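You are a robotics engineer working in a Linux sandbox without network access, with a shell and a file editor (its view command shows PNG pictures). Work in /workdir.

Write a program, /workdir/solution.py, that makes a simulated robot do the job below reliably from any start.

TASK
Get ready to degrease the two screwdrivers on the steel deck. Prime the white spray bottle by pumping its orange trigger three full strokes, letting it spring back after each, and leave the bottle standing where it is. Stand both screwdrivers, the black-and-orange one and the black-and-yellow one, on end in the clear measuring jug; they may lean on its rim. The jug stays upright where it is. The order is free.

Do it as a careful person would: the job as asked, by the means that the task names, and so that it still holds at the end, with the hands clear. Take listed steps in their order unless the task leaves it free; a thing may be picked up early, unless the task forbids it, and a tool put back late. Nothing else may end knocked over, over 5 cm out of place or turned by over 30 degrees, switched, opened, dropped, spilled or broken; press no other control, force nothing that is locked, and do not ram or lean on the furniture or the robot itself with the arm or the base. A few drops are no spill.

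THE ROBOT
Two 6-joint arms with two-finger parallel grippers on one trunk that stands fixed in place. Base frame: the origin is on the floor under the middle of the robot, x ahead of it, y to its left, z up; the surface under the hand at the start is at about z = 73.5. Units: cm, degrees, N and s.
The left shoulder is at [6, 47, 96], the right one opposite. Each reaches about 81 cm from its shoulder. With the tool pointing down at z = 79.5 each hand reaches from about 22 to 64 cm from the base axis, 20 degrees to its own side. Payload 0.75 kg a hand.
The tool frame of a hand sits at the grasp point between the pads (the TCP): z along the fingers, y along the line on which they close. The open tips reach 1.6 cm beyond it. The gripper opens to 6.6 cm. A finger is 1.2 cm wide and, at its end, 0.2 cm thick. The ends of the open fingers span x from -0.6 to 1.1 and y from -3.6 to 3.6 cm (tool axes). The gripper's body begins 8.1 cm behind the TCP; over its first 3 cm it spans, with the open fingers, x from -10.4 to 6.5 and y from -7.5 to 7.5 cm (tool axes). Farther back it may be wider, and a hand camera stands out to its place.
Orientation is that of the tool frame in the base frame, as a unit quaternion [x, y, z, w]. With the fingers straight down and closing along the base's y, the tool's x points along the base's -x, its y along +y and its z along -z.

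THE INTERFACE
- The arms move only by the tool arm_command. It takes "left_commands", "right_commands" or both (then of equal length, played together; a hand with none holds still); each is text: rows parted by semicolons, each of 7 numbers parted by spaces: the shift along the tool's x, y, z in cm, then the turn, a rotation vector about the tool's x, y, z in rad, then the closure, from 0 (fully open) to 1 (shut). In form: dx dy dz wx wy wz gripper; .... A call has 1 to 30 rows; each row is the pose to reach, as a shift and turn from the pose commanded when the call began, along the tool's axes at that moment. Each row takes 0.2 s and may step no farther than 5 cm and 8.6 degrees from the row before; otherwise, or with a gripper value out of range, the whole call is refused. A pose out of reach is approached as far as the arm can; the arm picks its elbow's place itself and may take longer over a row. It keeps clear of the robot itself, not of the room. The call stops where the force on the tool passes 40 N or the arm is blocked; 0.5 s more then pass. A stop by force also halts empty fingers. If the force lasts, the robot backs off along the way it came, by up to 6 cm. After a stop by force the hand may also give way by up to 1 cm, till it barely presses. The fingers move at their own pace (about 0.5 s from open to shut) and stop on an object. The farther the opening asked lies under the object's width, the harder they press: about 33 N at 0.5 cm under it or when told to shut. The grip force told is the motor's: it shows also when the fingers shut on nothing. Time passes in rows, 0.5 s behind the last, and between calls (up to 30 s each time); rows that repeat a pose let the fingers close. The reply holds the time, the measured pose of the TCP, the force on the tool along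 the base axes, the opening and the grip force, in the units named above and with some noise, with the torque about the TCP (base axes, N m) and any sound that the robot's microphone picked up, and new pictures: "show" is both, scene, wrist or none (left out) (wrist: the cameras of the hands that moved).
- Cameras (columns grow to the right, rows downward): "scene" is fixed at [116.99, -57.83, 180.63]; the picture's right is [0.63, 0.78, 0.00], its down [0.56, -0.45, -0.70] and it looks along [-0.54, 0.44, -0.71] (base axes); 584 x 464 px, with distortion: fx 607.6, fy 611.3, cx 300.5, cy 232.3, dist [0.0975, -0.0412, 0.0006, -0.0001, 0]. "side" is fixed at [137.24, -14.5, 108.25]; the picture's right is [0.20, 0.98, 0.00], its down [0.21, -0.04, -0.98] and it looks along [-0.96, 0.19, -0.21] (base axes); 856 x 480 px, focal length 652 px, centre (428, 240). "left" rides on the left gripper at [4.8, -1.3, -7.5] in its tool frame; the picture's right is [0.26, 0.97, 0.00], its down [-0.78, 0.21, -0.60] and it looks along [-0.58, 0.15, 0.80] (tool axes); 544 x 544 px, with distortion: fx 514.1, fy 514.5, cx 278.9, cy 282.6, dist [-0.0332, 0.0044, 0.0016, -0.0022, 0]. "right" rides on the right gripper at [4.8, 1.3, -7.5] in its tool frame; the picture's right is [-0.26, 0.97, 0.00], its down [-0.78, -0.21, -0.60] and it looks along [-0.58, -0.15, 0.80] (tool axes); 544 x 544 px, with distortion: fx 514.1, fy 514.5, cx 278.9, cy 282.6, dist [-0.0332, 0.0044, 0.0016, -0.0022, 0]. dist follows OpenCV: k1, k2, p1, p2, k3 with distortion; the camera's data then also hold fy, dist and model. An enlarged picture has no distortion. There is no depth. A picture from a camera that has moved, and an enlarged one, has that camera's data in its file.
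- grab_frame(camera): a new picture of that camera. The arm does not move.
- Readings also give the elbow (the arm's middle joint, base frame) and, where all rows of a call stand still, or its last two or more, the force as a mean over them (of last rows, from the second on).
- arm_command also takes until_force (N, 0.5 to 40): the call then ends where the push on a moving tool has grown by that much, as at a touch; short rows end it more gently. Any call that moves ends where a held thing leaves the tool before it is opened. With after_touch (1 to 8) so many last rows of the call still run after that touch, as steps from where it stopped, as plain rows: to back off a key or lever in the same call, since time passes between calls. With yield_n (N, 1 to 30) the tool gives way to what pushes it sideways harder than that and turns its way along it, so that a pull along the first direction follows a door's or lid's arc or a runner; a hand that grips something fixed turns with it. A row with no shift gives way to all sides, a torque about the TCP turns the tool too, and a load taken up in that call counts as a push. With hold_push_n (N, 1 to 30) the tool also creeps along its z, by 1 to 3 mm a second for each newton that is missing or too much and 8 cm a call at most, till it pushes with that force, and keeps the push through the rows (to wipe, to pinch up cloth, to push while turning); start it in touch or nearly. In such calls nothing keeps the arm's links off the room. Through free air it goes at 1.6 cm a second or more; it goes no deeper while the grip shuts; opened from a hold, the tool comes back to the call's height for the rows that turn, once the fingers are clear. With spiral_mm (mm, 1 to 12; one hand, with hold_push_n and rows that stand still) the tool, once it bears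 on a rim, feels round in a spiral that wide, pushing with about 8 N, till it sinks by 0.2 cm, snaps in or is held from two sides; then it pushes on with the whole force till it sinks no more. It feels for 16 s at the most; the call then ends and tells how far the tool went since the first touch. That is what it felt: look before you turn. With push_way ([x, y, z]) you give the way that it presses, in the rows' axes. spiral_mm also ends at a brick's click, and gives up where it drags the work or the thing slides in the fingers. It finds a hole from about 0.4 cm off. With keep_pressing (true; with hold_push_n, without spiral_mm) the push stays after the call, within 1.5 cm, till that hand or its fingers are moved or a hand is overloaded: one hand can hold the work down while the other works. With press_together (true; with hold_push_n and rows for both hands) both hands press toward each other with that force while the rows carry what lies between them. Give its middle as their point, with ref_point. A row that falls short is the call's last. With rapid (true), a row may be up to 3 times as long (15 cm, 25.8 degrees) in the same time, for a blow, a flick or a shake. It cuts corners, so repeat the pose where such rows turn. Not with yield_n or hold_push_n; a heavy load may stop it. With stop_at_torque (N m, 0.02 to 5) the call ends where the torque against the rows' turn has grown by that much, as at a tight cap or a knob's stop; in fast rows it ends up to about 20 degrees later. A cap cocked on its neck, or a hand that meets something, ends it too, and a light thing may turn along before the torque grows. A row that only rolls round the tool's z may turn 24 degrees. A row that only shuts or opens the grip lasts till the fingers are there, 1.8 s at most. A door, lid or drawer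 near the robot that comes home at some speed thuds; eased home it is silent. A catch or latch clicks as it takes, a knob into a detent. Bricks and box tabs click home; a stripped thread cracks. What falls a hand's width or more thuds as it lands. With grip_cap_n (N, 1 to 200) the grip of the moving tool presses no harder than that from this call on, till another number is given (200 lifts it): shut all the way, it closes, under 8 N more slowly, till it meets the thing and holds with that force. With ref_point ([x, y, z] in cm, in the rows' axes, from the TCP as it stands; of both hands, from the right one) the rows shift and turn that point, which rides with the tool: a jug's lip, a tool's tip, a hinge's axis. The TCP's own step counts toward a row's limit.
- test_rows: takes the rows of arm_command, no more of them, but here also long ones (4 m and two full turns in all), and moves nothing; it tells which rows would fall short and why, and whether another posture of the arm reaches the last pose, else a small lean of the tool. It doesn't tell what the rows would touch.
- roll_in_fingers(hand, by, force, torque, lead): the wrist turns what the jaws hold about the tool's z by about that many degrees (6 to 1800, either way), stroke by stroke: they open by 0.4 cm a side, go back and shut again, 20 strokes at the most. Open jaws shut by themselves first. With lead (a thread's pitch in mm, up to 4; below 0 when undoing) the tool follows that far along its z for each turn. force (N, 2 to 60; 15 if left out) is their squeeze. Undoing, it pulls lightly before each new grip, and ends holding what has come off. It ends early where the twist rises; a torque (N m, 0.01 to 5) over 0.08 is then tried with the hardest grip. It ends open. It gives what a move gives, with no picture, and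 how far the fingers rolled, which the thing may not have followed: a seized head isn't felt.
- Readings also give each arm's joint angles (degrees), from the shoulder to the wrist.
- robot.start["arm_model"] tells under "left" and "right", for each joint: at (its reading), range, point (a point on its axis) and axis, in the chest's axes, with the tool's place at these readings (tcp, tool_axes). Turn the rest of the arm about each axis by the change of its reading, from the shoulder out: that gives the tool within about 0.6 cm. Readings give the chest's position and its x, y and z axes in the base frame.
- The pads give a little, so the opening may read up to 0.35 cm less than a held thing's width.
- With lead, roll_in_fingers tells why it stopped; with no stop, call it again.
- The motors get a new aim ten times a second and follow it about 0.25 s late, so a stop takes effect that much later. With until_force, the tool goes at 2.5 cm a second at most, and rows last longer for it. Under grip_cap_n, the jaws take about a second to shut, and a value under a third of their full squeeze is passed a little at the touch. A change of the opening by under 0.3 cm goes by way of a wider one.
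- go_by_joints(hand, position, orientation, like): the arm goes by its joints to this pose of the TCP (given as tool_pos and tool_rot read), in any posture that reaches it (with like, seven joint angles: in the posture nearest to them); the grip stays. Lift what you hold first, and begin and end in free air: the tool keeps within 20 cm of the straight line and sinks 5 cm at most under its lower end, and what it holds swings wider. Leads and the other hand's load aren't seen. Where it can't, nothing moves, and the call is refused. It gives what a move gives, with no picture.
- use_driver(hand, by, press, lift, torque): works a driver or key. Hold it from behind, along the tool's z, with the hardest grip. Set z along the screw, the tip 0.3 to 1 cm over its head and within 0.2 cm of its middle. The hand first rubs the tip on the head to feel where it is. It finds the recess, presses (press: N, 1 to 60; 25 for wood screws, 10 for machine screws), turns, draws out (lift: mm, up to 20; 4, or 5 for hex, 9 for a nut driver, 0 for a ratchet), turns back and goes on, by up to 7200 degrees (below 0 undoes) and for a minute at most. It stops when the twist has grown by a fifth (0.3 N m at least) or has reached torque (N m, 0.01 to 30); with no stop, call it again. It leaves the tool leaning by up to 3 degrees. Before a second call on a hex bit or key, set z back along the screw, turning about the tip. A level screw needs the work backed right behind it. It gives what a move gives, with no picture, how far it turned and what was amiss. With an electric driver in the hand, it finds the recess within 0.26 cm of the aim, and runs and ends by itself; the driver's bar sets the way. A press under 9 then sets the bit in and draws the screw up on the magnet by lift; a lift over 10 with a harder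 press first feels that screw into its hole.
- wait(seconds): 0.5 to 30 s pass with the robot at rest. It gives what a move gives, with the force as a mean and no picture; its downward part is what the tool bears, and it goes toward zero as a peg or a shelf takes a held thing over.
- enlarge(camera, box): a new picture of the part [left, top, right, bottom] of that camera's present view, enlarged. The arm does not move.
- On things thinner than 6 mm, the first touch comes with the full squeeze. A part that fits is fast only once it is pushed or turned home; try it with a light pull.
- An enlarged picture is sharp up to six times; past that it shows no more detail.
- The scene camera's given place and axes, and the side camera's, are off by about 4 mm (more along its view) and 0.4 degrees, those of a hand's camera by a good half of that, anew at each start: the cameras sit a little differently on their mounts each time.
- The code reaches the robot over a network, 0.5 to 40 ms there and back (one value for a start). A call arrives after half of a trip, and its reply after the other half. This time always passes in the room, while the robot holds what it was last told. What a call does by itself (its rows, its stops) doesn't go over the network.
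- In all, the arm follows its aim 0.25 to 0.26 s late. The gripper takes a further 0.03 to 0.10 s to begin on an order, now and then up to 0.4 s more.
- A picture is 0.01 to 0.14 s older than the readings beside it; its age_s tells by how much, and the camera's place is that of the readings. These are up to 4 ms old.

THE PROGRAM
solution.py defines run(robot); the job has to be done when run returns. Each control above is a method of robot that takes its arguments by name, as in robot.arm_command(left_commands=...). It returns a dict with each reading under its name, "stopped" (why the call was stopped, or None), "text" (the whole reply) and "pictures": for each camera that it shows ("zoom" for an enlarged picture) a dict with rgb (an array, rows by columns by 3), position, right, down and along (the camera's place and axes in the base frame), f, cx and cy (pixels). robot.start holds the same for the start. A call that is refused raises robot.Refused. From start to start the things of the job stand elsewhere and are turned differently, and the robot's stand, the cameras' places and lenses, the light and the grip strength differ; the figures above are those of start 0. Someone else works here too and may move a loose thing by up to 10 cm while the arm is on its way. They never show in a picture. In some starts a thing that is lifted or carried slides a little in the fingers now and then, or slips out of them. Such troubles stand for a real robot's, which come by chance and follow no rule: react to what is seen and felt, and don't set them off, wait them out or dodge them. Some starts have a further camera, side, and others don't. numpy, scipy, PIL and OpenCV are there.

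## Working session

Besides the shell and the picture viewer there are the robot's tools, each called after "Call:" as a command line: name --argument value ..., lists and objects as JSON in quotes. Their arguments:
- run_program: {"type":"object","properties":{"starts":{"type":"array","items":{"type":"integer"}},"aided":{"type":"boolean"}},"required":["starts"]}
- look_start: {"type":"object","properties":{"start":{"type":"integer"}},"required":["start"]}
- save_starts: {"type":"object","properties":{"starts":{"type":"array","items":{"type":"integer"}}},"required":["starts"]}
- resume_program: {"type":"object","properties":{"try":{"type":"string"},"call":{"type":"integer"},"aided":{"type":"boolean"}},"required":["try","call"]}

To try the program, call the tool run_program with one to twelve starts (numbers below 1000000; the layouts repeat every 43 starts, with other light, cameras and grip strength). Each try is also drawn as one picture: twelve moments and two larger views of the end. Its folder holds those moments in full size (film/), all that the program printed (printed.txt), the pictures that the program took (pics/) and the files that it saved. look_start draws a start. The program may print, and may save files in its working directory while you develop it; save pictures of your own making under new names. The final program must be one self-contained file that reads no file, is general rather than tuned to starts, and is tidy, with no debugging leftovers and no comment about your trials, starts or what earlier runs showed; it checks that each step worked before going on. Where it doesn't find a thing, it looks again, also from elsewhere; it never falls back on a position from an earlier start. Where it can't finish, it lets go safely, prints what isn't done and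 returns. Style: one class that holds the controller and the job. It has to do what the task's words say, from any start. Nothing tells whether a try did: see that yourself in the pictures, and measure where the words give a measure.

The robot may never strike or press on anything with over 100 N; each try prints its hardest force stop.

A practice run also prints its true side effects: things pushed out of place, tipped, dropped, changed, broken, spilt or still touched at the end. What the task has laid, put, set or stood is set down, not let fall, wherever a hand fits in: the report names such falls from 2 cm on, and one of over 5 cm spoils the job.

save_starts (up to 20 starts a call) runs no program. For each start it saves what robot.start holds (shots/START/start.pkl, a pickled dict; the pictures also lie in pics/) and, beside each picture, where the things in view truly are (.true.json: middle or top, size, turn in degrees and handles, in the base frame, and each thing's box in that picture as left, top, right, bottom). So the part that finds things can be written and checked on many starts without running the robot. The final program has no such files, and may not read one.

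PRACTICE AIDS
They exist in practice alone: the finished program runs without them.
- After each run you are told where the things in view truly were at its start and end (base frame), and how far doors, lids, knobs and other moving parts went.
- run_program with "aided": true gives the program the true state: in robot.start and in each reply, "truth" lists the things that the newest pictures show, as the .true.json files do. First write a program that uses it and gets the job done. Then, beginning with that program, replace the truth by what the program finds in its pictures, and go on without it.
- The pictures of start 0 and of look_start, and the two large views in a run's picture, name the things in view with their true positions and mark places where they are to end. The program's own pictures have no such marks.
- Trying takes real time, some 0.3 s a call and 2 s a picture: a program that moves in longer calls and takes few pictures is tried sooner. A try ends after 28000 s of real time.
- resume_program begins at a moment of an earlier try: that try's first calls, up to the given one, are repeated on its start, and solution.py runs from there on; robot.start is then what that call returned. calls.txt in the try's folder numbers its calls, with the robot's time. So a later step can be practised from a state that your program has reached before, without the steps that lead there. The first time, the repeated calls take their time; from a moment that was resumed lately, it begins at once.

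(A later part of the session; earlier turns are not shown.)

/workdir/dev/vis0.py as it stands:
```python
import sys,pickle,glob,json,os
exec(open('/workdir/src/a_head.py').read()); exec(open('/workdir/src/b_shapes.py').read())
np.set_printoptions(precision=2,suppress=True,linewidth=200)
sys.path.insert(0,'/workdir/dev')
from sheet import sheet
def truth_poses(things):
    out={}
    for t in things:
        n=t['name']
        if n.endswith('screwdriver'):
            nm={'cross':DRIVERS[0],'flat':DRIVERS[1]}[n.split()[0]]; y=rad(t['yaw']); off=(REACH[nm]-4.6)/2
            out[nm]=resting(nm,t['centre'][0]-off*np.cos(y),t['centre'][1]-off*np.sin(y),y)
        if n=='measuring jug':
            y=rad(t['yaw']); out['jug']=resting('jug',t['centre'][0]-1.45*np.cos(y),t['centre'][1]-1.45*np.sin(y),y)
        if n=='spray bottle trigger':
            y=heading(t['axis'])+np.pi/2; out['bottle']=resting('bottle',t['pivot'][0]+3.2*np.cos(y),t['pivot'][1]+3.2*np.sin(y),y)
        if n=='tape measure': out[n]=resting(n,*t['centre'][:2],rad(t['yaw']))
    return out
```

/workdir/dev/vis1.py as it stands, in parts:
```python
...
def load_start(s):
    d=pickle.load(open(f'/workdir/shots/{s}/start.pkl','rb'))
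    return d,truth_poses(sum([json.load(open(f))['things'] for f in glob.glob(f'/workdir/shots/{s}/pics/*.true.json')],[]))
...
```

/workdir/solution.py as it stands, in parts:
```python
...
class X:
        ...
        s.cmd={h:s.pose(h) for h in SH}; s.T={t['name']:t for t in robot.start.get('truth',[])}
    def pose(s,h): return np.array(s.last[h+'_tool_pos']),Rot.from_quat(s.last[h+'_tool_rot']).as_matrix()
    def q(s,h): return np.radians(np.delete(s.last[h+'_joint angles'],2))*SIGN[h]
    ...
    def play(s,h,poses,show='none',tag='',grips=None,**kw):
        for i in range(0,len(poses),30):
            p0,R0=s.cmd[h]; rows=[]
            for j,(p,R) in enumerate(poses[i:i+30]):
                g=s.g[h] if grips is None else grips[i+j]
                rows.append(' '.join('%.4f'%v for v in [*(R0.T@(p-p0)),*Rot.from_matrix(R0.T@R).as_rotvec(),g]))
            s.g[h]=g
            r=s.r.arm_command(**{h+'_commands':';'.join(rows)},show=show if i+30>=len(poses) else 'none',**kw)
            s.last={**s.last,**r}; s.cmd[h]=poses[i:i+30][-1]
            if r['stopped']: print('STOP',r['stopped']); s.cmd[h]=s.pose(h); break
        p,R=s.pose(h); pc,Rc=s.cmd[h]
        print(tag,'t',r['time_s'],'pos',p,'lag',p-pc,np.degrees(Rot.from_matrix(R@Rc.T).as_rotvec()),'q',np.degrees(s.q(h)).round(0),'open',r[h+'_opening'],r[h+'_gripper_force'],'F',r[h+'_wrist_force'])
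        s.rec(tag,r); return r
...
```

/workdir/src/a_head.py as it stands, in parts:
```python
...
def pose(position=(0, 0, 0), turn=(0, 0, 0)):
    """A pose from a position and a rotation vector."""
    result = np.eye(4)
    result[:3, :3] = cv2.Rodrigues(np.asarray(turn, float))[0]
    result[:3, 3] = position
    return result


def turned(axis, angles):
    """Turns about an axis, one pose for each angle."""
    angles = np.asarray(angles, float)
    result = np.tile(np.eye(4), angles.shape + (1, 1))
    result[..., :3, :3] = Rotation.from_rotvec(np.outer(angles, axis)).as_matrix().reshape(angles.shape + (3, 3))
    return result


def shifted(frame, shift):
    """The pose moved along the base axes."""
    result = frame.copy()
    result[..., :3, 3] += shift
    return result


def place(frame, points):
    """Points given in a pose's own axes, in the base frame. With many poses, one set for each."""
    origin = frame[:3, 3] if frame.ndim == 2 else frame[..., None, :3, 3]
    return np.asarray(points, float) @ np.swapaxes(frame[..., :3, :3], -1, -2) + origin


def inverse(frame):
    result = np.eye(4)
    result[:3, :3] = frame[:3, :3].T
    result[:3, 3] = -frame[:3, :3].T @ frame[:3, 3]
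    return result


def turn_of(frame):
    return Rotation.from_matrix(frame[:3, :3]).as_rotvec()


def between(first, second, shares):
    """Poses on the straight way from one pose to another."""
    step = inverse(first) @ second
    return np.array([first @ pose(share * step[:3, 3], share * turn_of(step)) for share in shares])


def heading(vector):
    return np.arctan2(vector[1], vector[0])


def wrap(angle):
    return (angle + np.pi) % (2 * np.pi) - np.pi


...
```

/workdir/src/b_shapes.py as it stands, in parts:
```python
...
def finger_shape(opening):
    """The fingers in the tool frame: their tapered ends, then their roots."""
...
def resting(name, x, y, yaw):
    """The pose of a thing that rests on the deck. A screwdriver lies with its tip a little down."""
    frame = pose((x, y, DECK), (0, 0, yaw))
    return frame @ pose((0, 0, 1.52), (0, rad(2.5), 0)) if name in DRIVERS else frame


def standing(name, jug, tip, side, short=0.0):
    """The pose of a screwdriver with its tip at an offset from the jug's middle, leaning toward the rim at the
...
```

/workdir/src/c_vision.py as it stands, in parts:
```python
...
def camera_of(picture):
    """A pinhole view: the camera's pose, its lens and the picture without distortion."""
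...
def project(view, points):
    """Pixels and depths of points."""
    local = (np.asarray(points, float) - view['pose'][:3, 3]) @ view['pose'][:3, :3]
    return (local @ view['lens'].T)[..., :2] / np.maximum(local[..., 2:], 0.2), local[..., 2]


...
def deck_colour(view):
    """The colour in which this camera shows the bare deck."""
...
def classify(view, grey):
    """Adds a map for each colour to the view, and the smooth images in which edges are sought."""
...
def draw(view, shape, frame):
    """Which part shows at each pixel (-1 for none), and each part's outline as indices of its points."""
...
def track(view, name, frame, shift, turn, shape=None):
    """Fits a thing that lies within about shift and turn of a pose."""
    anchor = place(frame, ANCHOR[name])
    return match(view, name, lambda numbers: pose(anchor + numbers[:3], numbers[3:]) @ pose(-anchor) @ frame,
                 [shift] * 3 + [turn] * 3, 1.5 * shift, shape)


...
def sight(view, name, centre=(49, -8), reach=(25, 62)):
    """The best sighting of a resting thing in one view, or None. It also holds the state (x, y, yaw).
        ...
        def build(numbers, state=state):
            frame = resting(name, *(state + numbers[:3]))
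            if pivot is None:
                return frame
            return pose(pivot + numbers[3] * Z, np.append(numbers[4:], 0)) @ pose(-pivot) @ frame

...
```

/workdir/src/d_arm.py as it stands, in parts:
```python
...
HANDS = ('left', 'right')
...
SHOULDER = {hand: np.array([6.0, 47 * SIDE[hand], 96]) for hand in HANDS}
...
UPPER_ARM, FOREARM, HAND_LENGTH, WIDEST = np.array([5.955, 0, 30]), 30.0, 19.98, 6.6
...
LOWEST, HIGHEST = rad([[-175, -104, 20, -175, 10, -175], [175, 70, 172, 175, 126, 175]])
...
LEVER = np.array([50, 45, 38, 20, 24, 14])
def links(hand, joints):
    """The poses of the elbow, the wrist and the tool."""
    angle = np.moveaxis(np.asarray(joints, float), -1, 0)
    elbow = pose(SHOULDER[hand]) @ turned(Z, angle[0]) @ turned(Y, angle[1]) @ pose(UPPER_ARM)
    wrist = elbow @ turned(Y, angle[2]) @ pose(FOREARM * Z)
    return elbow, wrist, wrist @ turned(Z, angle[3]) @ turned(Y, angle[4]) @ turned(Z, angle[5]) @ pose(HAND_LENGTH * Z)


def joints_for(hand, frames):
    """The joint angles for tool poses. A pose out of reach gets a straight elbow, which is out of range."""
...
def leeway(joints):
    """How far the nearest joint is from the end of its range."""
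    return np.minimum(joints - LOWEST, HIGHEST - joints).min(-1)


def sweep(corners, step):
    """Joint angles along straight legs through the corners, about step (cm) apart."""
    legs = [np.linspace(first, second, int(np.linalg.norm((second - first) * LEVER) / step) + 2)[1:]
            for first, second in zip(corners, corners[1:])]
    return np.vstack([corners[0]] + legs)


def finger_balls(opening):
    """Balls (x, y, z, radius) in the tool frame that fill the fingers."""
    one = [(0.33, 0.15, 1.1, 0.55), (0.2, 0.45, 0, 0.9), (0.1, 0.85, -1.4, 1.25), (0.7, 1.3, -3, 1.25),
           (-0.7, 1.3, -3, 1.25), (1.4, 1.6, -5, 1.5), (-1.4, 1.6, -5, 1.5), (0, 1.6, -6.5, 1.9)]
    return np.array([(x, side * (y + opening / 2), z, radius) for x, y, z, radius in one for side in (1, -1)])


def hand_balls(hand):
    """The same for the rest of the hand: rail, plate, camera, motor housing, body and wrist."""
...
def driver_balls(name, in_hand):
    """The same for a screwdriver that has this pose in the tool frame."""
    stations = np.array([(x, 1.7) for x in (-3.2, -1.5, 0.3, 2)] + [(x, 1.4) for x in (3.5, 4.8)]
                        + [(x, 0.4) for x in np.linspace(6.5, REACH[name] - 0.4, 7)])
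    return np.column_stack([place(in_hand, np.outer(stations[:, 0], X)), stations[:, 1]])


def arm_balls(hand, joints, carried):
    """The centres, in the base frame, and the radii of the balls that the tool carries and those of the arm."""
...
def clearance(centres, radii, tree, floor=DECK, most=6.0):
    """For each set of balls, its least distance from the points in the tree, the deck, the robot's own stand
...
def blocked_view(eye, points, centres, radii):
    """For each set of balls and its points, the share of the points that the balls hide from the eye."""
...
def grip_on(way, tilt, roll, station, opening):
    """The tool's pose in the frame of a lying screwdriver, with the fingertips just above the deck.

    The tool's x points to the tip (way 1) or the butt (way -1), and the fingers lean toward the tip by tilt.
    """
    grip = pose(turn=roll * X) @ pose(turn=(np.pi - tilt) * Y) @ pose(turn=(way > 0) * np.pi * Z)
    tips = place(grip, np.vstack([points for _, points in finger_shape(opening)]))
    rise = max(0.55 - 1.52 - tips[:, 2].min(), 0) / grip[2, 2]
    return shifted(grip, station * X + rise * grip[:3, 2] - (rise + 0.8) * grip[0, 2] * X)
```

```bash
cd /workdir && python - <<'E'
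s=open('src/d_arm.py').read()
s=s.replace("station * X + rise * grip[:3, 2] - (rise + 0.8) * grip[0, 2] * X)","station * X + rise * grip[:3, 2])")
s+='''

# ---------------------------------------------------------------- planning

HOVER = JUG_HEIGHT + 3.0
RELEASE_OPENING = 5.2


def route(hand, start, goal, carried, tree):
    """Corners, as joint angles, of a short way that keeps clear of things; None if there is none."""
    def judge(corners):
        path = sweep(corners, 2.5)
        room = clearance(*arm_balls(hand, path, carried), tree)
        length = np.linalg.norm(np.diff(path, axis=0) * LEVER, axis=1).sum()
        if room.min() < min(2.0, room[0] - 0.3, room[-1] - 0.3):
            return np.inf
        return length + 4 * (np.maximum(4.5 - room, 0) ** 2).sum()

    def raised(joints):
        tool = links(hand, joints)[2]
        inward = (SHOULDER[hand] - tool[:3, 3]) * (0.15, 0.15, 0)
        found = joints_for(hand, np.array([shifted(tool, k * inward + up * Z) for k in (0, 1) for up in (8, 18)]))
        found = joints + wrap(found - joints)
        return [[]] + [[via] for via in found[leeway(found) > 0]]

    ways = [[start] + first + last + [goal] for first in raised(start) for last in raised(goal)]
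    costs = [judge(way) for way in ways]
    chance = np.random.default_rng(0)
    for attempt in range(400):
        if attempt >= 60 and min(costs) < np.inf:
            break
        way = ways[np.argmin(costs)] if min(costs) < np.inf else ways[chance.integers(len(ways))]
        if len(way) < 5:
            leg = chance.integers(1, len(way))
            via = way[leg - 1] + chance.uniform(0.2, 0.8) * (way[leg] - way[leg - 1])
            via = via + chance.uniform(0.1, 0.6) * chance.normal((0, -0.5, -0.3, 0, 0, 0), (1, 0.7, 0.7, 1.5, 1, 1.5))
            ways.append(way[:leg] + [np.clip(via, LOWEST + 0.05, HIGHEST - 0.05)] + way[leg:])
            costs.append(judge(ways[-1]) + 3 * (len(way) - 1))
    return ways[np.argmin(costs)] if min(costs) < np.inf else None


def rate_poses(hand, tools, carried, tree):
    """For each sequence of tool poses: the joints' least leeway and the hand's least clearance."""
    joints = joints_for(hand, tools)
    spare = np.where(np.abs(np.diff(joints, axis=-2)).max((-1, -2)) < 1.5, leeway(joints).min(-1), -1)
    room = np.full(len(tools), -9.0)
    if (spare > 0).any():
        room[spare > 0] = clearance(*arm_balls(hand, joints[spare > 0], carried), tree, DECK - 2.5).min(-1)
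    return spare, room


def look_pose(tool):
    """Where the hand stands to see what it is going to grip at this pose."""
    return tool @ pose((4, 0, -12))


def grasp_options(hand, lying, tree):
    """Grips on a lying screwdriver that the hand can reach, each as (merit, grip, opening)."""
    options = []
    for opening in (WIDEST, 5.4):
        kinds = list(itertools.product((-1, 1), rad([-15, 0, 15, 28, 40]), rad([0, -10, 10]), (-1.8, -0.6)))
        grips = np.array([grip_on(*kind, opening) for kind in kinds])
        tools = np.stack([lying @ grips @ pose(-back * Z) for back in (0, 2.5, 5)] + [look_pose(lying @ grips)], 1)
        spare, room = rate_poses(hand, tools, np.vstack([finger_balls(opening), hand_balls(hand)]), tree)
        body = hand_balls(hand)
        room = np.minimum(room, (place(tools[:, 0], body[:, :3])[..., 2] - body[:, 3]).min(-1) - DECK)
        for (way, tilt, roll, station), grip, slack, free in zip(kinds, grips, spare, room):
            if slack > rad(3) and free > 0.3:
                merit = (1.5 * min(free, 2.5) + min(slack / rad(20), 1) - 3 * abs(roll) - 1.5 * abs(tilt - rad(10))
                         - 0.3 * way - 0.3 * (station + 1.8) + 0.4 * (opening - WIDEST))
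                options.append((merit, grip, opening))
    return options


def stand_option(hand, name, in_hand, jug, tree, neighbour, eye):
    """The best way to stand a held screwdriver in the jug, as (merit, tip, side, spin), or None.

    in_hand is its pose in the tool frame, neighbour a tree of what is in the jug, eye a camera that should see it.
    """
    leans = [(place(pose(turn=side * Z), (along, across, 0))[:2], side) for side in rad(np.arange(0, 360, 30))
             for along, across in ((-1.0, 0), (-0.3, 1.5), (-0.3, -1.5))]
    spins = rad(np.arange(0, 360, 15))
    stands = np.array([standing(name, jug, tip, side, 0.5) for tip, side in leans])
    own = driver_balls(name, np.eye(4))
    apart = np.full(len(stands), 2.5)
    if neighbour is not None:
        for up in np.arange(0, HOVER, 1.5):
            distance = neighbour.query(place(shifted(stands, up * Z), own[:, :3]))[0]
            apart = np.minimum(apart, (distance - own[:, 3]).min(-1))
    drivers = (stands[:, None] @ turned(X, spins)).reshape(-1, 4, 4)
    tool = drivers @ inverse(in_hand)
    tools = np.stack([shifted(tool, up * Z) for up in (HOVER, 9, 4, 0)]
                     + [shifted(tool @ pose(-back * Z), 0.4 * back * Z) for back in (3, 7)], 1)
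    carried = np.vstack([finger_balls(RELEASE_OPENING), hand_balls(hand)])
    spare, room = rate_poses(hand, tools, carried, tree)
    good = np.flatnonzero((spare > rad(3)) & (room > 0.3))
    if not len(good):
        return None
    marks = place(shifted(drivers[good], HOVER * Z), np.outer((-4, 3.5, 5, 9, 14), X))
    hidden = blocked_view(eye, marks, *arm_balls(hand, joints_for(hand, tools[good, 0]), carried))
    lean = good // len(spins)
    merit = (1.5 * np.minimum(room[good], 2.5) + np.minimum(spare[good] / rad(20), 1) + 1.2 * apart[lean]
             - 2.5 * hidden - 0.2 * (lean % 3 > 0))
    best = good[merit.argmax()]
    return (merit.max(), *leans[best // len(spins)], spins[best % len(spins)])
'''
open('src/d_arm.py','w').write(s)
E
cat > dev/t_plan.py <<'E'
exec(open('/workdir/dev/vis1.py').read()); exec(open('/workdir/src/d_arm.py').read())
import time
def tree(T,skip=()):
    return cKDTree(np.vstack([place(F,SKINS[n]) for n,F in T.items() if n not in skip]+[place(T['jug'],JUG_TRIM)]))
for s in map(int,sys.argv[1:]) if len(sys.argv)>1 else range(33):
    if s==6: continue
    d,T=load_start(s); eye=np.array(d['pictures']['scene']['position']); nb=None
    for name in DRIVERS[::-1]:
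        t0=time.time(); tr=tree(T,[name])
        opts=sorted([(m,h,g,o) for h in HANDS for m,g,o in grasp_options(h,T[name],tr)],key=lambda o:-o[0])
        best=None; seen=[]
        for m,h,g,o in opts:
            key=(h,round(g[0,2],1),round(g[0,0]),round(g[0,3]))
            if key in seen: continue
            seen.append(key)
            if len(seen)>8: break
            st=stand_option(h,name,inverse(g),T['jug'],tr,nb,eye)
            if st and (best is None or m+st[0]>best[0]): best=(m+st[0],m,h,g,o,st)
        if best is None: print(s,name,'NONE',len(opts)); continue
        _,m,h,g,o,st=best
        D=standing(name,T['jug'],st[1],st[2],0.5)@turned(X,st[3]); tool=D@g
        car=np.vstack([finger_balls(o),hand_balls(h)])
        qg=joints_for(h,T[name]@g); qs=joints_for(h,tool)
        cg=clearance(*arm_balls(h,qg,car),tr,DECK-9); cs=clearance(*arm_balls(h,qs,np.vstack([finger_balls(5.2),hand_balls(h)])),tr)
        t1=time.time()
        r=route(h,joints_for(h,shifted(T[name]@g,8*Z)),joints_for(h,shifted(tool,HOVER*Z)),np.vstack([finger_balls(3.2),hand_balls(h),driver_balls(name,inverse(g))]),tr)
        print(s,name[0],h[0],'m %.1f %.1f'%(m,st[0]),'way %d tilt %d roll %d g %.1f o %.1f'%(np.sign(g[0,0]),np.degrees(np.arcsin(g[0,2])),np.degrees(np.arcsin(g[1,2])),g[0,3],o),'c %.1f %.1f'%(cg,cs),'side %d az %d pitch %d'%(np.degrees(st[2]),np.degrees(heading(tool[:3,2])),np.degrees(np.arcsin(-tool[2,2]))),np.degrees(qg).astype(int),np.degrees(qs).astype(int),r and len(r),'%.1f %.1f'%(t1-t0,time.time()-t1))
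        T[name]=standing(name,T['jug'],st[1],st[2]); nb=cKDTree(place(T[name],SKINS[name]))
E
python dev/t_plan.py
```

```text
0 y r m 4.9 7.8 way -1 tilt 15 roll 0 g -2.0 o 6.6 c 6.0 2.6 side 59 az 9 pitch 27 [ 30  34 102  18  39 -80] [  53   46   65  -73   39 -101] 3 1.0 0.2
0 o r m 4.2 3.6 way 1 tilt 0 roll 0 g -1.8 o 6.6 c 5.9 1.2 side 210 az 90 pitch -2 [13 50 69  0 57  3] [  23   49   84  108   75 -153] 3 1.0 0.2
1 y r m 4.9 7.8 way -1 tilt 15 roll 0 g -2.0 o 6.6 c 6.0 2.5 side 0 az -34 pitch 30 [ 56  45  78  -7  65 152] [ 44  44  68 -64  69 -86] 4 1.4 0.2
1 o r m 4.9 4.8 way -1 tilt 15 roll 0 g -2.0 o 6.6 c 6.0 1.9 side 180 az 86 pitch 8 [ 16  33 103 -17  44 106] [  8  37 101  92  75  26] 3 1.4 0.2
2 y l m 4.6 7.8 way -1 tilt 15 roll 0 g -2.0 o 6.6 c 3.0 2.7 side 119 az -31 pitch 0 [-54  56  57  -8  56  41] [-55  49  80 145  46  16] 4 0.7 0.3
2 o r m 4.8 4.7 way -1 tilt 15 roll 0 g -2.0 o 6.6 c 6.0 1.7 side 300 az 61 pitch 1 [  14   49   72    8   68 -144] [ 21  40  99 131  59  38] 4 1.1 0.2
3 y r m 4.4 7.8 way -1 tilt 15 roll -9 g -2.2 o 6.6 c 3.5 2.8 side 119 az 6 pitch 8 [ 50  47  74   1  41 -44] [  55   47   76 -108   52  -69] 4 0.6 0.2
3 o r m 3.2 2.3 way -1 tilt -15 roll 9 g -1.5 o 6.6 c 2.9 0.9 side 180 az 24 pitch -27 [ 20  63  43   2  52 141] [  46   58   88 -160   86  -23] 2 0.5 0.2
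4 y r m 4.2 7.3 way 1 tilt 0 roll 0 g -1.8 o 6.6 c 4.3 2.3 side 90 az 0 pitch 5 [48 50 69  0 57 -4] [  49   37  100 -118   59  128] 4 1.1 0.2
4 o r m 4.9 6.3 way -1 tilt 15 roll 0 g -2.0 o 6.6 c 6.0 1.8 side 239 az -26 pitch 8 [ 15  37  97 -15  49 114] [ 50  37 100 -93  75 -26] 3 1.2 0.2
5 y l m 4.5 7.8 way -1 tilt 15 roll 0 g -2.0 o 6.6 c 6.0 2.7 side 90 az -18 pitch 9 [-49  47  75 -14  53  76] [-57  49  72 113  41  34] 3 0.6 0.2
5 o r m 3.9 3.4 way 1 tilt 0 roll 0 g -1.8 o 6.6 c 5.3 0.9 side 270 az 75 pitch -16 [21 56 56  0 64  9] [  19   52   91  127   84 -153] 4 1.0 0.2
7 y r m 4.9 7.8 way -1 tilt 15 roll 0 g -2.0 o 6.6 c 6.0 2.7 side 0 az -17 pitch 32 [ 37  28 114  20  32 -78] [ 38  41  71 -66  49 -91] 3 1.0 0.2
7 o r m 4.3 4.8 way -1 tilt 15 roll 0 g -2.0 o 6.6 c 6.0 1.8 side 180 az 86 pitch 8 [   9   39   92    3   60 -166] [ 7 43 88 90 76 33] 3 0.9 0.2
8 y l m 4.9 7.3 way -1 tilt 15 roll 0 g -2.0 o 6.6 c 6.0 2.7 side 150 az -30 pitch 0 [-57  45  79  -3  42  15] [-58  55  66 136  42  29] 3 0.8 0.3
8 o r m 4.4 6.7 way -1 tilt 27 roll 0 g -2.2 o 6.6 c 5.3 2.2 side 300 az 77 pitch 12 [   1   20  138   65   26 -131] [13 43 84 95 61 60] 3 1.2 0.2
9 y l m 4.4 5.4 way -1 tilt -15 roll 0 g -1.6 o 6.6 c 4.0 1.5 side 180 az -19 pitch -28 [-49  45  80  17  41 128] [-49  61  77 152  82  30] 5 1.0 0.1
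9 o r m 4.1 5.4 way -1 tilt 27 roll -8 g -2.6 o 6.6 c 4.0 2.2 side 270 az 83 pitch 12 [ 33  34 105 -45  30  67] [27 59 51 89 54 68] 3 0.4 0.1
10 y l m 4.4 7.2 way -1 tilt 15 roll 9 g -2.2 o 6.6 c 5.8 2.9 side 119 az -40 pitch -2 [-51  45  79  -2  39  45] [-56  61  56 149  33  20] 3 0.4 0.2
10 o r m 4.3 5.6 way -1 tilt 27 roll 0 g -2.2 o 6.6 c 3.0 2.3 side 300 az 90 pitch 11 [  12   44   86   10   73 -160] [ 5 48 74 82 79 60] 4 1.1 0.2
11 y r m 4.3 7.5 way -1 tilt 0 roll -10 g -1.8 o 6.6 c 3.3 2.5 side 150 az 25 pitch -3 [ 49  49  70  -4  50 -83] [  51   45   94 -148   57  -35] 4 0.9 0.2
11 o r m 4.1 6.8 way -1 tilt 27 roll -8 g -2.6 o 6.6 c 3.1 2.6 side 270 az 56 pitch 11 [   3   47   77   34   51 -115] [ 27  36  98 133  41  35] 3 0.8 0.1
12 y r m 4.9 7.8 way -1 tilt 15 roll 0 g -2.0 o 6.6 c 6.0 2.7 side 0 az 65 pitch 23 [ 50  33 103 -13  49 132] [25 46 68 83 36 96] 3 1.0 0.2
12 o r m 4.6 5.3 way -1 tilt 27 roll 0 g -2.2 o 6.6 c 3.6 2.2 side 180 az 15 pitch 11 [ -16   44   84   27   61 -123] [  51   36   99 -126   46  -33] 4 1.1 0.3
13 y l m 4.9 7.8 way -1 tilt 15 roll 0 g -2.0 o 6.6 c 5.4 2.7 side 59 az -5 pitch 23 [-60  49  71  -3  46  14] [-55  47  66  79  45  62] 3 1.2 0.2
13 o r m 4.9 4.6 way -1 tilt 15 roll 0 g -2.0 o 6.6 c 5.8 1.8 side 239 az 59 pitch 0 [ 17  36  98  11  34 -41] [ 33  39 106 149  60  10] 3 1.1 0.2
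14 y l m 4.9 7.5 way -1 tilt 15 roll 0 g -2.0 o 6.6 c 3.2 2.8 side 150 az -30 pitch -3 [-48  40  90 -12  40  48] [-59  55  71 138  47  32] 4 0.6 0.5
14 o r m 4.4 5.0 way -1 tilt 15 roll -9 g -2.2 o 6.6 c 2.5 2.4 side 0 az 58 pitch 28 [ 28  36  98 -22  42  49] [25 36 85 87 29 85] 3 1.5 0.2
15 y r m 4.6 7.5 way -1 tilt 0 roll 0 g -1.8 o 6.6 c 2.9 2.6 side 270 az 0 pitch 5 [ 49  53  62  -2  65 -59] [  50   47   79 -112   54  -32] 4 1.1 0.3
15 o r m 4.3 5.9 way -1 tilt 15 roll -9 g -2.2 o 6.6 c 4.5 2.0 side 150 az 9 pitch 0 [  25   49   71   16   65 -156] [  57   51   79 -120   60  -45] 3 1.0 0.2
16 y r m 4.9 7.8 way -1 tilt 15 roll 0 g -2.0 o 6.6 c 3.6 2.5 side 0 az 65 pitch 23 [ 54  35 101  -9  53 147] [13 38 83 87 46 83] 3 1.5 0.2
16 o r m 4.6 5.3 way -1 tilt 27 roll 0 g -2.2 o 6.6 c 3.7 2.2 side 180 az 56 pitch 14 [ 17  31 113 -47  30 101] [ 18  26 116 127  48  18] 3 1.4 0.2
17 y r m 4.8 7.5 way -1 tilt 0 roll 0 g -1.8 o 6.6 c 3.6 2.6 side 150 az 59 pitch 5 [  29   49   71   -1   57 -136] [ 25  45  84 129  45  21] 3 0.7 0.2
17 o r m 1.7 2.8 way -1 tilt -15 roll 9 g -1.5 o 6.6 c 1.6 0.4 side 239 az 51 pitch -31 [17 66 37 16 62 96] [ 22  64  77 155  87  13] 5 0.4 0.1
18 y r m 4.3 7.5 way -1 tilt 0 roll -10 g -1.8 o 6.6 c 3.2 2.5 side 119 az 53 pitch 11 [  30   31  106    6   31 -127] [ 23  29 110 136  45  15] 3 1.3 0.3
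18 o r m 4.7 6.4 way -1 tilt 15 roll 0 g -2.0 o 6.6 c 5.8 1.9 side 270 az 3 pitch 8 [  -7   51   66   10   69 -130] [  37   30  115 -136   54   -7] 3 1.5 0.2
19 y l m 4.6 7.8 way -1 tilt 27 roll 0 g -2.2 o 6.6 c 2.7 2.8 side 119 az -6 pitch 18 [-57  50  73 -25  38  56] [-65  44  76  88  54  48] 4 1.1 0.3
19 o r m 3.4 1.7 way 1 tilt -15 roll 0 g -1.6 o 6.6 c 5.2 0.6 side 180 az 34 pitch -24 [23 57 55 -1 49  5] [  52   52  105 -164   93  159] 3 0.9 0.2
20 y r m 4.8 7.8 way -1 tilt 15 roll 0 g -2.0 o 6.6 c 6.0 2.6 side 90 az -4 pitch 14 [ 46  31 109  -3  27  10] [ 45  49  68 -95  48 -83] 3 1.0 0.2
20 o r m 4.3 4.4 way -1 tilt 0 roll 10 g -1.8 o 6.6 c 2.6 1.8 side 270 az -8 pitch 8 [  0  46  75   6  65 -42] [  39   44   86 -113   53  -30] 4 1.0 0.2
21 y r m 4.5 7.8 way -1 tilt 15 roll 0 g -2.0 o 6.6 c 4.9 2.6 side 59 az 60 pitch 33 [ 20  19 133  28  21 -80] [ 18  21 107  86  33  67] 4 1.3 0.2
21 o r m 3.9 3.9 way 1 tilt 15 roll 0 g -2.0 o 6.6 c 3.6 1.3 side 239 az 87 pitch 4 [ 7 58 53  1 80  6] [   0   37  105   88   85 -155] 4 1.0 0.2
22 y r m 4.3 7.8 way -1 tilt 15 roll 9 g -2.2 o 6.6 c 3.9 3.3 side 0 az 5 pitch 32 [ 58  46  76 -17  62 156] [ 43  25  98 -82  31 -74] 3 1.0 0.3
22 o r m 4.9 4.8 way -1 tilt 15 roll 0 g -2.0 o 6.6 c 6.0 1.8 side 180 az 86 pitch 8 [ 19  38  94 -14  53 123] [ 15  33 108  99  71  22] 4 1.7 0.2
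23 y r m 4.8 7.5 way -1 tilt 0 roll 0 g -1.8 o 6.6 c 2.6 2.6 side 180 az 89 pitch 5 [ 36  21 128   0  32  10] [18 48 77 96 70 38] 3 1.0 0.3
23 o r m 4.1 5.8 way -1 tilt 15 roll -9 g -2.2 o 6.6 c 5.0 1.9 side 300 az 56 pitch 2 [ 28  19 133 -36  25  59] [ 18  43  92 130  54  42] 3 1.0 0.2
24 y l m 0.8 3.8 way -1 tilt -15 roll 0 g -0.4 o 6.6 c 0.7 0.7 side 119 az -79 pitch -28 [-45  50  71  18  49 114] [ -41   59   87 -147   90   -8] 3 0.3 0.3
24 o r m 4.7 5.6 way -1 tilt 0 roll 0 g -1.8 o 6.6 c 5.8 1.7 side 330 az 60 pitch 5 [ 26  51  66   1  59 142] [ 34  35 107 145  52  35] 3 1.0 0.2
25 y r m 4.4 7.8 way -1 tilt 15 roll 0 g -2.0 o 6.6 c 3.0 2.5 side 29 az -4 pitch 30 [ 40  35 100  17  40 -81] [ 43  34  85 -77  40 -87] 3 1.5 0.2
25 o r m 4.1 5.1 way -1 tilt 15 roll -9 g -2.2 o 6.6 c 4.2 2.2 side 210 az -45 pitch 17 [ 28  17 136 -38  24  63] [ 53  45  75 -70  88 -40] 4 1.5 0.2
26 y r m 4.5 7.8 way -1 tilt 15 roll 0 g -2.0 o 6.6 c 5.1 2.7 side 150 az 84 pitch 23 [ 53  58  52  11  61 -61] [30 49 62 77 49 63] 4 0.9 0.3
26 o r m 4.6 4.5 way -1 tilt 27 roll 0 g -2.2 o 6.6 c 6.0 2.1 side 300 az 63 pitch 14 [ 46  40  94 -37  40  93] [ 25  46  76 108  38  66] 3 0.9 0.2
27 y l m 4.5 7.8 way -1 tilt 27 roll 0 g -2.2 o 6.6 c 5.9 2.8 side 119 az -19 pitch 14 [-53  50  72 -18  34  37] [-56  46  74 107  37  44] 4 1.0 0.3
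27 o r m 4.8 3.6 way -1 tilt 0 roll 0 g -1.8 o 6.6 c 5.9 1.5 side 270 az 58 pitch -10 [ 14  50  69   1  58 138] [ 24  48  96 144  71  32] 4 1.1 0.2
28 y r m 4.6 7.8 way -1 tilt 15 roll 0 g -2.0 o 6.6 c 5.3 2.9 side 0 az -34 pitch 30 [ 64  56  56 -13  64  84] [ 46  45  66 -63  71 -85] 3 0.8 0.1
28 o r m 3.5 4.1 way -1 tilt 0 roll -10 g -1.8 o 6.6 c 2.9 1.8 side 239 az -34 pitch 7 [ 12  42  84  12  51 167] [ 53  41  92 -86  83 -30] 4 1.4 0.3
29 y r m 4.7 7.8 way -1 tilt 15 roll 0 g -2.0 o 6.6 c 3.6 2.6 side 0 az 0 pitch 33 [ 44  28 115  15  26 -47] [ 51  30  91 -74  42 -76] 4 1.5 0.2
29 o r m 4.3 4.1 way -1 tilt 0 roll 10 g -1.8 o 6.6 c 2.7 1.8 side 150 az 64 pitch 7 [  4  34 100   5  54 -55] [ 33  28 122 143  57   2] 3 1.3 0.2
30 y r m 4.6 7.8 way -1 tilt 27 roll 0 g -2.2 o 6.6 c 2.7 2.8 side 29 az 67 pitch 43 [ 43  34 106  43  30 -88] [ 31  35  75  45  37 126] 4 1.6 0.3
30 o r m 2.1 2.9 way -1 tilt -15 roll -9 g -1.5 o 6.6 c 1.8 0.8 side 210 az 59 pitch -26 [  29   36   99    9   24 -168] [ 31  51 109 154  99  -4] 3 1.3 0.3
31 y r m 4.9 7.8 way -1 tilt 15 roll 0 g -2.0 o 6.6 c 5.2 2.8 side 0 az -34 pitch 30 [ 44  45  79 -10  62 134] [ 39  45  66 -65  65 -89] 4 1.4 0.2
31 o r m 4.5 4.2 way -1 tilt 0 roll 0 g -1.8 o 6.6 c 3.4 1.5 side 180 az -31 pitch -10 [  3  55  59   1  63 134] [  48   49   92 -104   92  -24] 3 1.5 0.3
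32 y r m 4.9 7.8 way -1 tilt 15 roll 0 g -2.0 o 6.6 c 6.0 2.7 side 29 az -35 pitch 23 [ 35  28 115  21  33 -87] [ 41  42  75 -74  68 -84] 3 1.6 0.2
32 o r m 3.9 5.1 way -1 tilt 15 roll 9 g -2.2 o 6.6 c 2.1 2.2 side 210 az -64 pitch 22 [-15  35 100  22  43 -56] [ 43  45  72 -61  94 -42] 4 1.3 0.2
```

```bash
cd /workdir && cat > src/e_job.py <<'E'
# ---------------------------------------------------------------- the job

SURE = 0.68
PUMP_POINT, PUMP_SHIFT = np.array([-1.5, 0, 20.3]), 0.55
# How far a joint's aim has to lie from its angle before it moves down, and up.
LEADS = rad([[-0.2, -2.2, -0.5, -0.2, -0.2, -0.2], [0.2, -0.1, 0.5, 0.2, 0.2, 0.2]])


class Job:
    """The controller for both arms, what is known about the deck, and the steps of the job."""

    def __init__(self, robot):
        self.robot = robot
        self.reading = dict(robot.start)
        self.aim = {hand: self.tool(hand) for hand in HANDS}
        self.leads = {hand: LEADS.copy() for hand in HANDS}
        self.closure = dict.fromkeys(HANDS, 0.0)
        self.held = dict.fromkeys(HANDS)
        self.first_views = {camera: camera_of(picture) for camera, picture in robot.start['pictures'].items()}
        self.greys = {camera: deck_colour(view) for camera, view in self.first_views.items()}
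        self.fixed_cameras = [camera for camera in ('scene', 'side') if camera in self.first_views]
        self.mounts = {hand: [] for hand in HANDS}
        self.bias = {hand: np.zeros(3) for hand in HANDS}
        self.things = {}
        self.surveyed = set()
        self.handle = np.zeros(len(JUG_YAWS))
        self.in_jug = set()
        self.strokes = 0

    # ------------------------------------------------------------ readings and moves

    def call(self, control, **arguments):
        reply = getattr(self.robot, control)(**arguments)
        self.reading.update(reply)
        return reply

    def tool(self, hand):
        return pose(self.reading[hand + '_tool_pos'], Rotation.from_quat(self.reading[hand + '_tool_rot']).as_rotvec())

    def joints(self, hand):
        return joints_for(hand, self.tool(hand))

    def opening(self, hand):
        return self.reading[hand + '_opening']

    def carried(self, hand):
        """The balls that fill the hand and what it holds."""
        load = [driver_balls(*self.held[hand])] if self.held[hand] else []
        return np.vstack([finger_balls(self.opening(hand)), hand_balls(hand)] + load)

    def send(self, hand, aims, closures, **options):
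        """Plays tool poses and closures as rows. Gives the reason if the robot stopped on the way."""
        rows, last = [], self.aim[hand]
        for aim, closure in zip(aims, closures):
            distance, angle = gap(last, aim)
            count = int(max(distance / 4.6, angle / 0.14)) + 1
            rows += [(step, closure) for step in between(last, aim, np.arange(1, count + 1) / count)]
            last = aim
        while rows:
            count = len(rows) if len(rows) <= 30 else min(30, len(rows) - 8)
            batch, rows = rows[:count], rows[count:]
            steps = [(inverse(self.aim[hand]) @ aim, closure) for aim, closure in batch]
            text = ';'.join(' '.join(f'{value:.5f}' for value in (*step[:3, 3], *turn_of(step), closure))
                            for step, closure in steps)
            stopped = self.call('arm_command', **{hand + '_commands': text}, **options)['stopped']
            self.aim[hand], self.closure[hand] = batch[-1]
            if stopped:
                self.aim[hand] = self.tool(hand)
                return stopped
        return None

    def follow(self, hand, path, closures=None, learn=True, **options):
        """Moves along joint angles. Each joint's aim leads it by what friction and sag take, as learnt on the way."""
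        now, (down, up) = self.joints(hand), self.leads[hand]
        lead = wrap(joints_for(hand, self.aim[hand]) - now)
        aims = []
        for joints in path:
            lead = np.clip(lead + 10 * (joints - now), down, up)
            aims.append(joints + lead)
            now = joints
        closures = [self.closure[hand]] * len(path) if closures is None else list(closures)
        stopped = self.send(hand, links(hand, aims + aims[-1:])[2], closures + closures[-1:], **options)
        if stopped and 'until_force' not in options:
            raise RuntimeError(f'the {hand} arm was stopped: {stopped}')
        if learn and not stopped:
            miss = 0.8 * np.clip(wrap(now - self.joints(hand)), -0.02, 0.02)
            down, up = down + miss * (lead <= down), up + miss * (lead >= up)
            self.leads[hand] = np.clip([np.minimum(down, up - 1e-3), np.maximum(up, down + 1e-3)],
                                       LEADS - rad(2.5), LEADS + rad(2.5))
        return stopped

    def line(self, hand, goals, pace):
        """Joint angles along straight lines from the tool through these poses, about pace (cm) apart."""
        frames, last = [], self.tool(hand)
        for goal in goals:
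            distance, angle = gap(last, goal)
            count = int(max(distance, 25 * angle) / pace) + 1
            frames.extend(between(last, goal, np.arange(1, count + 1) / count))
            last = goal
        path = joints_for(hand, np.array(frames))
        if leeway(path).min() < -rad(2) or np.abs(np.diff([self.joints(hand), *path], axis=0)).max() > 0.6:
            raise RuntimeError(f'the {hand} arm cannot follow a straight line there')
        return path

    def glide(self, hand, *goals, pace=1.5, within=0.6):
        """Moves the tool in straight lines through these poses, and corrects it till it is within so much."""
        self.follow(hand, self.line(hand, goals, pace))
        for _ in range(3):
            if gap(self.tool(hand), goals[-1])[0] < within:
                break
            self.follow(hand, self.line(hand, goals[-1:], pace))

    def obstacles(self, hand, skip=None):
        """A tree of points on everything that this hand must not touch."""
        held = [load[0] for load in self.held.values() if load]
        clouds = [place(frame, SKINS[name]) for name, frame in self.things.items() if name not in held + [skip]]
        if 'jug' in self.things:
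            yaws = JUG_YAWS[self.handle > self.handle.max() - 1.5]
            clouds.append(place(pose(self.things['jug'][:3, 3]) @ turned(Z, yaws), JUG_TRIM).reshape(-1, 3))
        if 'bottle' not in self.things:
            clouds.append(np.mgrid[34:68:2, -20:42:2, DECK + 27:DECK + 28].reshape(3, -1).T)
        other = HANDS[hand == 'left']
        centres, radii = arm_balls(other, self.joints(other), self.carried(other))
        clouds.append((centres[:, None] + radii[:, None, None] * np.vstack([np.eye(3), -np.eye(3)])).reshape(-1, 3))
        return cKDTree(np.vstack(clouds))

    def travel(self, hand, goal):
        """Takes the tool to a pose on a way that keeps clear of things."""
        corners = route(hand, self.joints(hand), joints_for(hand, goal), self.carried(hand), self.obstacles(hand))
        if corners is None:
            raise RuntimeError(f'the {hand} arm finds no free way')
        fine = sweep(corners, 0.25)
        tools = links(hand, fine)[2]
        turns = Rotation.from_matrix(np.swapaxes(tools[:-1, :3, :3], 1, 2) @ tools[1:, :3, :3]).magnitude()
        effort = np.maximum.reduce([np.linalg.norm(np.diff(tools[:, :3, 3], axis=0), axis=1) / 3.5, turns / 0.125,
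                                    np.abs(np.diff(fine, axis=0)).max(1) / 0.16])
        run = np.append(0, np.cumsum(effort))
        speeds = np.ones(int(run[-1]) + 4)
        speeds[:2], speeds[-2:] = (0.3, 0.7), (0.6, 0.25)
        self.follow(hand, fine[np.searchsorted(run, np.cumsum(speeds) / speeds.sum() * run[-1]).clip(0, len(run) - 1)])

    def set_opening(self, hand, opening, **options):
        self.send(hand, [self.aim[hand]] * 3, [1 - opening / WIDEST] * 3, **options)

    def park(self, hand):
        goal = pose((27, 45 * SIDE[hand], 106), np.pi * Y)
        if gap(self.tool(hand), goal)[0] > 4:
            self.travel(hand, goal)

    def draw_back(self):
        """Takes both hands from where they start, which may be beside the post, to their parking places."""
        for hand in HANDS:
            tool = self.tool(hand)
            x, y, z = tool[:3, 3]
            stops = [(x, min(y, 52), z)] * (y > 52) + [(min(x, 30), min(y, 52), max(z, 104)), (27, 45 * SIDE[hand], 106)]
            self.glide(hand, *(shifted(tool, stop - tool[:3, 3]) for stop in stops), pace=3, within=3)

    # ------------------------------------------------------------ looking

    def fixed_view(self, camera, centre=None, radius=0.0):
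        """A new view from a fixed camera; with a centre, enlarged to so many cm around it. None if it is outside."""
        if centre is None:
            picture = self.call('grab_frame', camera=camera)['pictures'][camera]
        else:
            wide = self.first_views[camera]
            pixel, depth = project(wide, centre)
            half = radius * wide['lens'][0, 0] / max(depth, 20)
            box = np.clip([pixel - half, pixel + half], 0, wide['seen'].shape[::-1])
            if (box[1] - box[0]).min() < 0.8 * half:
                return None
            picture = self.call('enlarge', camera=camera, box=[int(value) for value in box.ravel()])['pictures']['zoom']
        return classify(camera_of(picture), self.greys[camera])

    def hand_view(self, hand):
        """A new view from a hand's camera, with the fingers masked. Open fingers tell how the camera is mounted."""
        view = classify(camera_of(self.call('grab_frame', camera=hand)['pictures'][hand]), self.greys[hand])
        tool, fingers = self.tool(hand), finger_shape(self.opening(hand))
        if self.opening(hand) > WIDEST - 0.2:
            shift, share = fit(view, fingers, lambda numbers: tool @ pose(numbers), [0.25] * 3, ('dark',), 30)
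            if share > 0.6:
                self.mounts[hand].append(shift)
        if self.mounts[hand]:
            view['pose'] = shifted(view['pose'], -tool[:3, :3] @ np.median(self.mounts[hand], 0))
        view['seen'] &= cv2.dilate((draw(view, fingers, tool)[0] >= 0).astype(np.uint8), np.ones((7, 7))) == 0
        view['pivot'] = tool[:3, 3]
        return view

    def note(self, name, sighting, shift=np.zeros(3)):
        """Keeps where a resting thing was seen."""
        frame = shifted(resting(name, *sighting['state']), shift)
        if name == 'jug':
            stayed = name in self.things and gap(self.things[name], frame)[0] < 3
            self.handle = 0.7 * self.handle * stayed + sighting['handle']
        self.things[name] = frame

    def survey(self, names):
        """Looks for these things with the scene camera, and gives the names of those that it saw."""
        wide, found = self.fixed_view('scene'), set()
        for name in names:
            rough = sight(wide, name)
            if rough is None or rough['score'] < 0.35:
                continue
            close = self.fixed_view('scene', place(rough['pose'], ANCHOR[name]), 17)
            fine = close and sight(close, name, rough['state'][:2], (12, 12))
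            if fine and fine['score'] > SURE:
                self.note(name, fine)
                found.add(name)
        self.surveyed = self.surveyed - set(names) | found
        return found

    def loose_things(self):
        held = [load[0] for load in self.held.values() if load]
        return [name for name in SHAPES if name not in self.in_jug and name not in held]

    def look_from(self, hand):
        """Notes the resting things that a hand's camera sees, and gives their sightings in that arm's own terms."""
        view = self.hand_view(hand)
        sightings = {name: sight(view, name) for name in self.loose_things()}
        sightings = {name: seen for name, seen in sightings.items()
                     if seen and seen['score'] > SURE and seen['shown'] > 0.6}
        shifts = {name: self.things[name][:3, 3] - resting(name, *seen['state'])[:3, 3]
                  for name, seen in sightings.items() if name in self.surveyed}
        agreed = {name: shift for name, shift in shifts.items() if np.linalg.norm(shift) < 3.5}
        if agreed:
            self.bias[hand] = np.mean(list(agreed.values()), 0)
        for name, seen in sightings.items():
            if name not in agreed:
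                self.note(name, seen, self.bias[hand])
                self.surveyed.discard(name)
        return sightings

    # ------------------------------------------------------------ the bottle

    def plan_pumping(self):
        """The hand and its pose in the bottle's frame, with the trigger and the collar between the fingers."""
        options = []
        for hand in HANDS:
            kinds = list(itertools.product((-1, 1), rad([0, 12, 24])))
            grips = np.array([pose(PUMP_POINT, way * np.pi / 2 * Z) @ pose(turn=(np.pi / 2 + pitch) * Y)
                              @ pose(turn=np.pi * Z) for way, pitch in kinds])
            tools = np.stack([self.things['bottle'] @ grips @ pose(offset) for offset in PUMP_APPROACH], 1)
            spare, room = rate_poses(hand, tools, self.carried(hand), self.obstacles(hand, 'bottle'))
            options += [(min(free, 3) + min(slack / rad(20), 1) - 2 * pitch, hand, grip)
                        for (_, pitch), grip, slack, free in zip(kinds, grips, spare, room) if slack > rad(3) and free > 0.5]
        if not options:
            raise RuntimeError('no hand can reach the trigger')
        return max(options, key=lambda option: option[0])[1:]

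    def reach_trigger(self, hand, grip):
        """Leads the open fingers round the trigger by the hand's camera, and gives the bottle's pose as seen."""
        self.travel(hand, self.things['bottle'] @ grip @ pose(PUMP_APPROACH[0]))
        expected = self.things['bottle']
        seen = self.look_from(hand).get('bottle')
        if seen is None or gap(expected, self.things['bottle'])[0] > 3:
            raise RuntimeError('the bottle is not where it was')
        for offset in PUMP_APPROACH[1:]:
            self.glide(hand, seen['pose'] @ grip @ pose(offset), pace=1.0, within=0.1 if offset[2] > -4 else 0.6)
            seen = track(self.hand_view(hand), 'bottle', seen['pose'], 0.8, rad(2))
            if seen['score'] < 0.55:
                raise RuntimeError('the bottle was lost from sight')
        return seen['pose']

    def squeeze(self, hand, bottle, grip, closures):
        """Closes or opens the fingers while the hand shifts so that the rear one stays on the collar."""
        shares = np.clip((np.array(closures) - 0.07) / 0.22, 0, 1)
        tools = np.array([bottle @ pose(PUMP_SHIFT * share * X) @ grip for share in shares])
        self.follow(hand, joints_for(hand, tools), closures, learn=False)

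    def prime(self):
        hand, grip = self.plan_pumping()
        bottle = self.reach_trigger(hand, grip)
        while self.strokes < 3:
            self.squeeze(hand, bottle, grip, [0.06, 0.12, 0.18, 0.24, 0.3, 0.4, 1, 1])
            self.check_stroke(hand, bottle)
            self.squeeze(hand, bottle, grip, [0.36, 0.3, 0.24, 0.18, 0.12, 0.06, 0, 0])
            self.check_stroke(hand, bottle)
            self.strokes += 1
        self.glide(hand, *(bottle @ grip @ pose(offset) for offset in PUMP_APPROACH[-2::-1]), pace=1.0, within=3)
        self.park(hand)

    def check_stroke(self, hand, bottle):
        self.hand_view(hand)
        self.fixed_view('scene', place(bottle, ANCHOR['bottle']), 10)

    def run(self):
        self.draw_back()
        self.survey(self.loose_things())
        self.prime()


PUMP_APPROACH = [(6, 0, -11), (2.5, 0, -6.5), (0, 0, -3.6), (0, 0, -2.8), (0, 0, 0)]


def run(robot):
    Job(robot).run()
E
cat > dev/tail.py <<'E'


# ================================================================ practice harness
import pickle, traceback, time
np.set_printoptions(precision=2, suppress=True, linewidth=200)
LOG = []
def _strip(reply):
    r = {k: v for k, v in reply.items() if k != 'pictures'}
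    r['pictures'] = {c: dict({k: v for k, v in p.items() if k != 'rgb'}, png=cv2.imencode('.png', np.asarray(p['rgb'])[..., ::-1])[1].tobytes())
                     for c, p in (reply.get('pictures') or {}).items()}
    return r
def _wrap_fn(name):
    inner = globals()[name]
    def outer(view, thing, *a, **k):
        r = inner(view, thing, *a, **k)
        LOG.append((name, thing, r and {k: v for k, v in r.items()}, view['pose'], a))
        if r and (name != 'sight' or r['score'] > 0.4):
            print('   ', name, thing, 'score %.2f shown %.2f' % (r['score'], r['shown']), r['pose'][:3, 3], 'yaw %.0f' % np.degrees(heading(r['pose'][:3, 0])), r['numbers'][:3], np.degrees(r['numbers'][3:]) if name == 'track' else '')
        return r
    globals()[name] = outer
_wrap_fn('sight'); _wrap_fn('track')
class Dev(Job):
    n = 0
    def call(self, control, **arguments):
        reply = super().call(control, **arguments)
        self.n += 1
        LOG.append(('call', control, arguments, _strip(reply), self.n))
        if reply.get('stopped'): print('STOP', reply['stopped'])
        for t in reply.get('truth') or []:
            if 'now' in t and abs(t['now']) > 0.5: print('      truth trigger', t['now'], t['pivot'])
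        if 'sound' in reply.get('text', '').lower() or 'heard' in reply.get('text', '').lower():
            print('SOUND', [l for l in reply['text'].splitlines() if 'sound' in l.lower() or 'heard' in l.lower()])
        return reply
    def follow(self, hand, path, closures=None, learn=True, **options):
        try:
            return super().follow(hand, path, closures, learn, **options)
        finally:
            goal = links(hand, path[-1])[2]; tool = self.tool(hand)
            print('#%d t%.0f' % (self.n, self.reading['time_s']), hand[0], len(path), tool[:3, 3], 'miss', tool[:3, 3] - goal[:3, 3], np.degrees(wrap(self.joints(hand) - path[-1])), 'o', self.opening(hand), self.reading[hand + '_gripper_force'], 'F', self.reading[hand + '_wrist_force'])
def run(robot):
    job = Dev(robot)
    LOG.append(('call', 'start', {}, _strip(robot.start), 0))
    try:
        MAIN(job)
    except Exception:
        traceback.print_exc(); print(traceback.format_exc())
    finally:
        print('mounts', {h: np.array(m).round(2).tolist() for h, m in job.mounts.items()})
        print('leads', {h: np.degrees(m) for h, m in job.leads.items()})
        pickle.dump(LOG, open('log.pkl', 'wb'))
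def MAIN(job):
    job.run()
E
cat > build.sh <<'E'
#!/bin/bash
# usage: build.sh [extra dev files...]
cd /workdir
python - "$@" <<'P'
import sys,glob
parts=[open(f).read().strip('\n') for f in sorted(glob.glob('src/*.py'))+sys.argv[1:]]
open('solution.py','w').write('\n\n\n'.join(parts)+'\n')
P
python -c "import ast;ast.parse(open('/workdir/solution.py').read())" && wc -l solution.py
E
chmod +x build.sh; ./build.sh dev/tail.py
```

```text
1032 solution.py
```

Call:
run_program --starts '[12]' --aided true

```text
start 12: the program ran to its end; ended at 0 s after 0 calls; force stops 0; side effects: none; picture: runs/006_start12/film.png
truly, at the start (base frame, cm): spray bottle trigger middle [51.5, 12.1, 96.0], turned to -0.0 degrees (shut 0.0, open 20.0); cross screwdriver middle [52.2, -44.7, 75.0], turned 91.0 degrees; flat screwdriver middle [36.5, -26.8, 75.0], turned -73.0 degrees; tape measure middle [41.5, -49.1, 76.8], turned 90.0 degrees; measuring jug middle [55.9, -7.9, 80.7], turned -141.0 degrees
truly, at the end (base frame, cm): spray bottle trigger middle [51.5, 12.1, 96.0], turned to -0.0 degrees (shut 0.0, open 20.0); cross screwdriver middle [52.2, -44.7, 75.0], turned 91.0 degrees; flat screwdriver middle [36.5, -26.8, 75.0], turned -73.0 degrees; tape measure middle [41.5, -49.1, 76.8], turned 90.0 degrees; measuring jug middle [55.9, -7.9, 80.7], turned -141.0 degrees
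truly, parts that move: spray bottle trigger turns from 0 (shut) to 20 (open) degrees: -0 at the start, -0 to -0 on the way, -0 at the end
Traceback (most recent call last):
  File "solution.py", line 1024, in run
    MAIN(job)
    ~~~~^^^^^
  File "solution.py", line 1032, in MAIN
    job.run()
    ~~~~~~~^^
  File "solution.py", line 971, in run
    self.draw_back()
    ~~~~~~~~~~~~~~^^
  File "solution.py", line 840, in draw_back
    stops = [(x, min(y, 52), z)] * (y > 52) + [(min(x, 30), min(y, 52), max(z, 104)), (27, 45 * SIDE[hand], 106)]
            ~~~~~~~~~~~~~~~~~~~~~^~~~~~~~~~
TypeError: can't multiply sequence by non-int of type 'numpy.bool'
Traceback (most recent call last):
  File "solution.py", line 1024, in run
    MAIN(job)
    ~~~~^^^^^
  File "solution.py", line 1032, in MAIN
    job.run()
    ~~~~~~~^^
  File "solution.py", line 971, in run
    self.draw_back()
    ~~~~~~~~~~~~~~^^
  File "solution.py", line 840, in draw_back
    stops = [(x, min(y, 52), z)] * (y > 52) + [(min(x, 30), min(y, 52), max(z, 104)), (27, 45 * SIDE[hand], 106)]
            ~~~~~~~~~~~~~~~~~~~~~^~~~~~~~~~
TypeError: can't multiply sequence by non-int of type 'numpy.bool'

mounts {'left': [], 'right': []}
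leads {'left': array([[-0.2, -2.2, -0.5, -0.2, -0.2, -0.2],
       [ 0.2, -0.1,  0.5,  0.2,  0.2,  0.2]]), 'right': array([[-0.2, -2.2, -0.5, -0.2, -0.2, -0.2],
       [ 0.2, -0.1,  0.5,  0.2,  0.2,  0.2]])}
```

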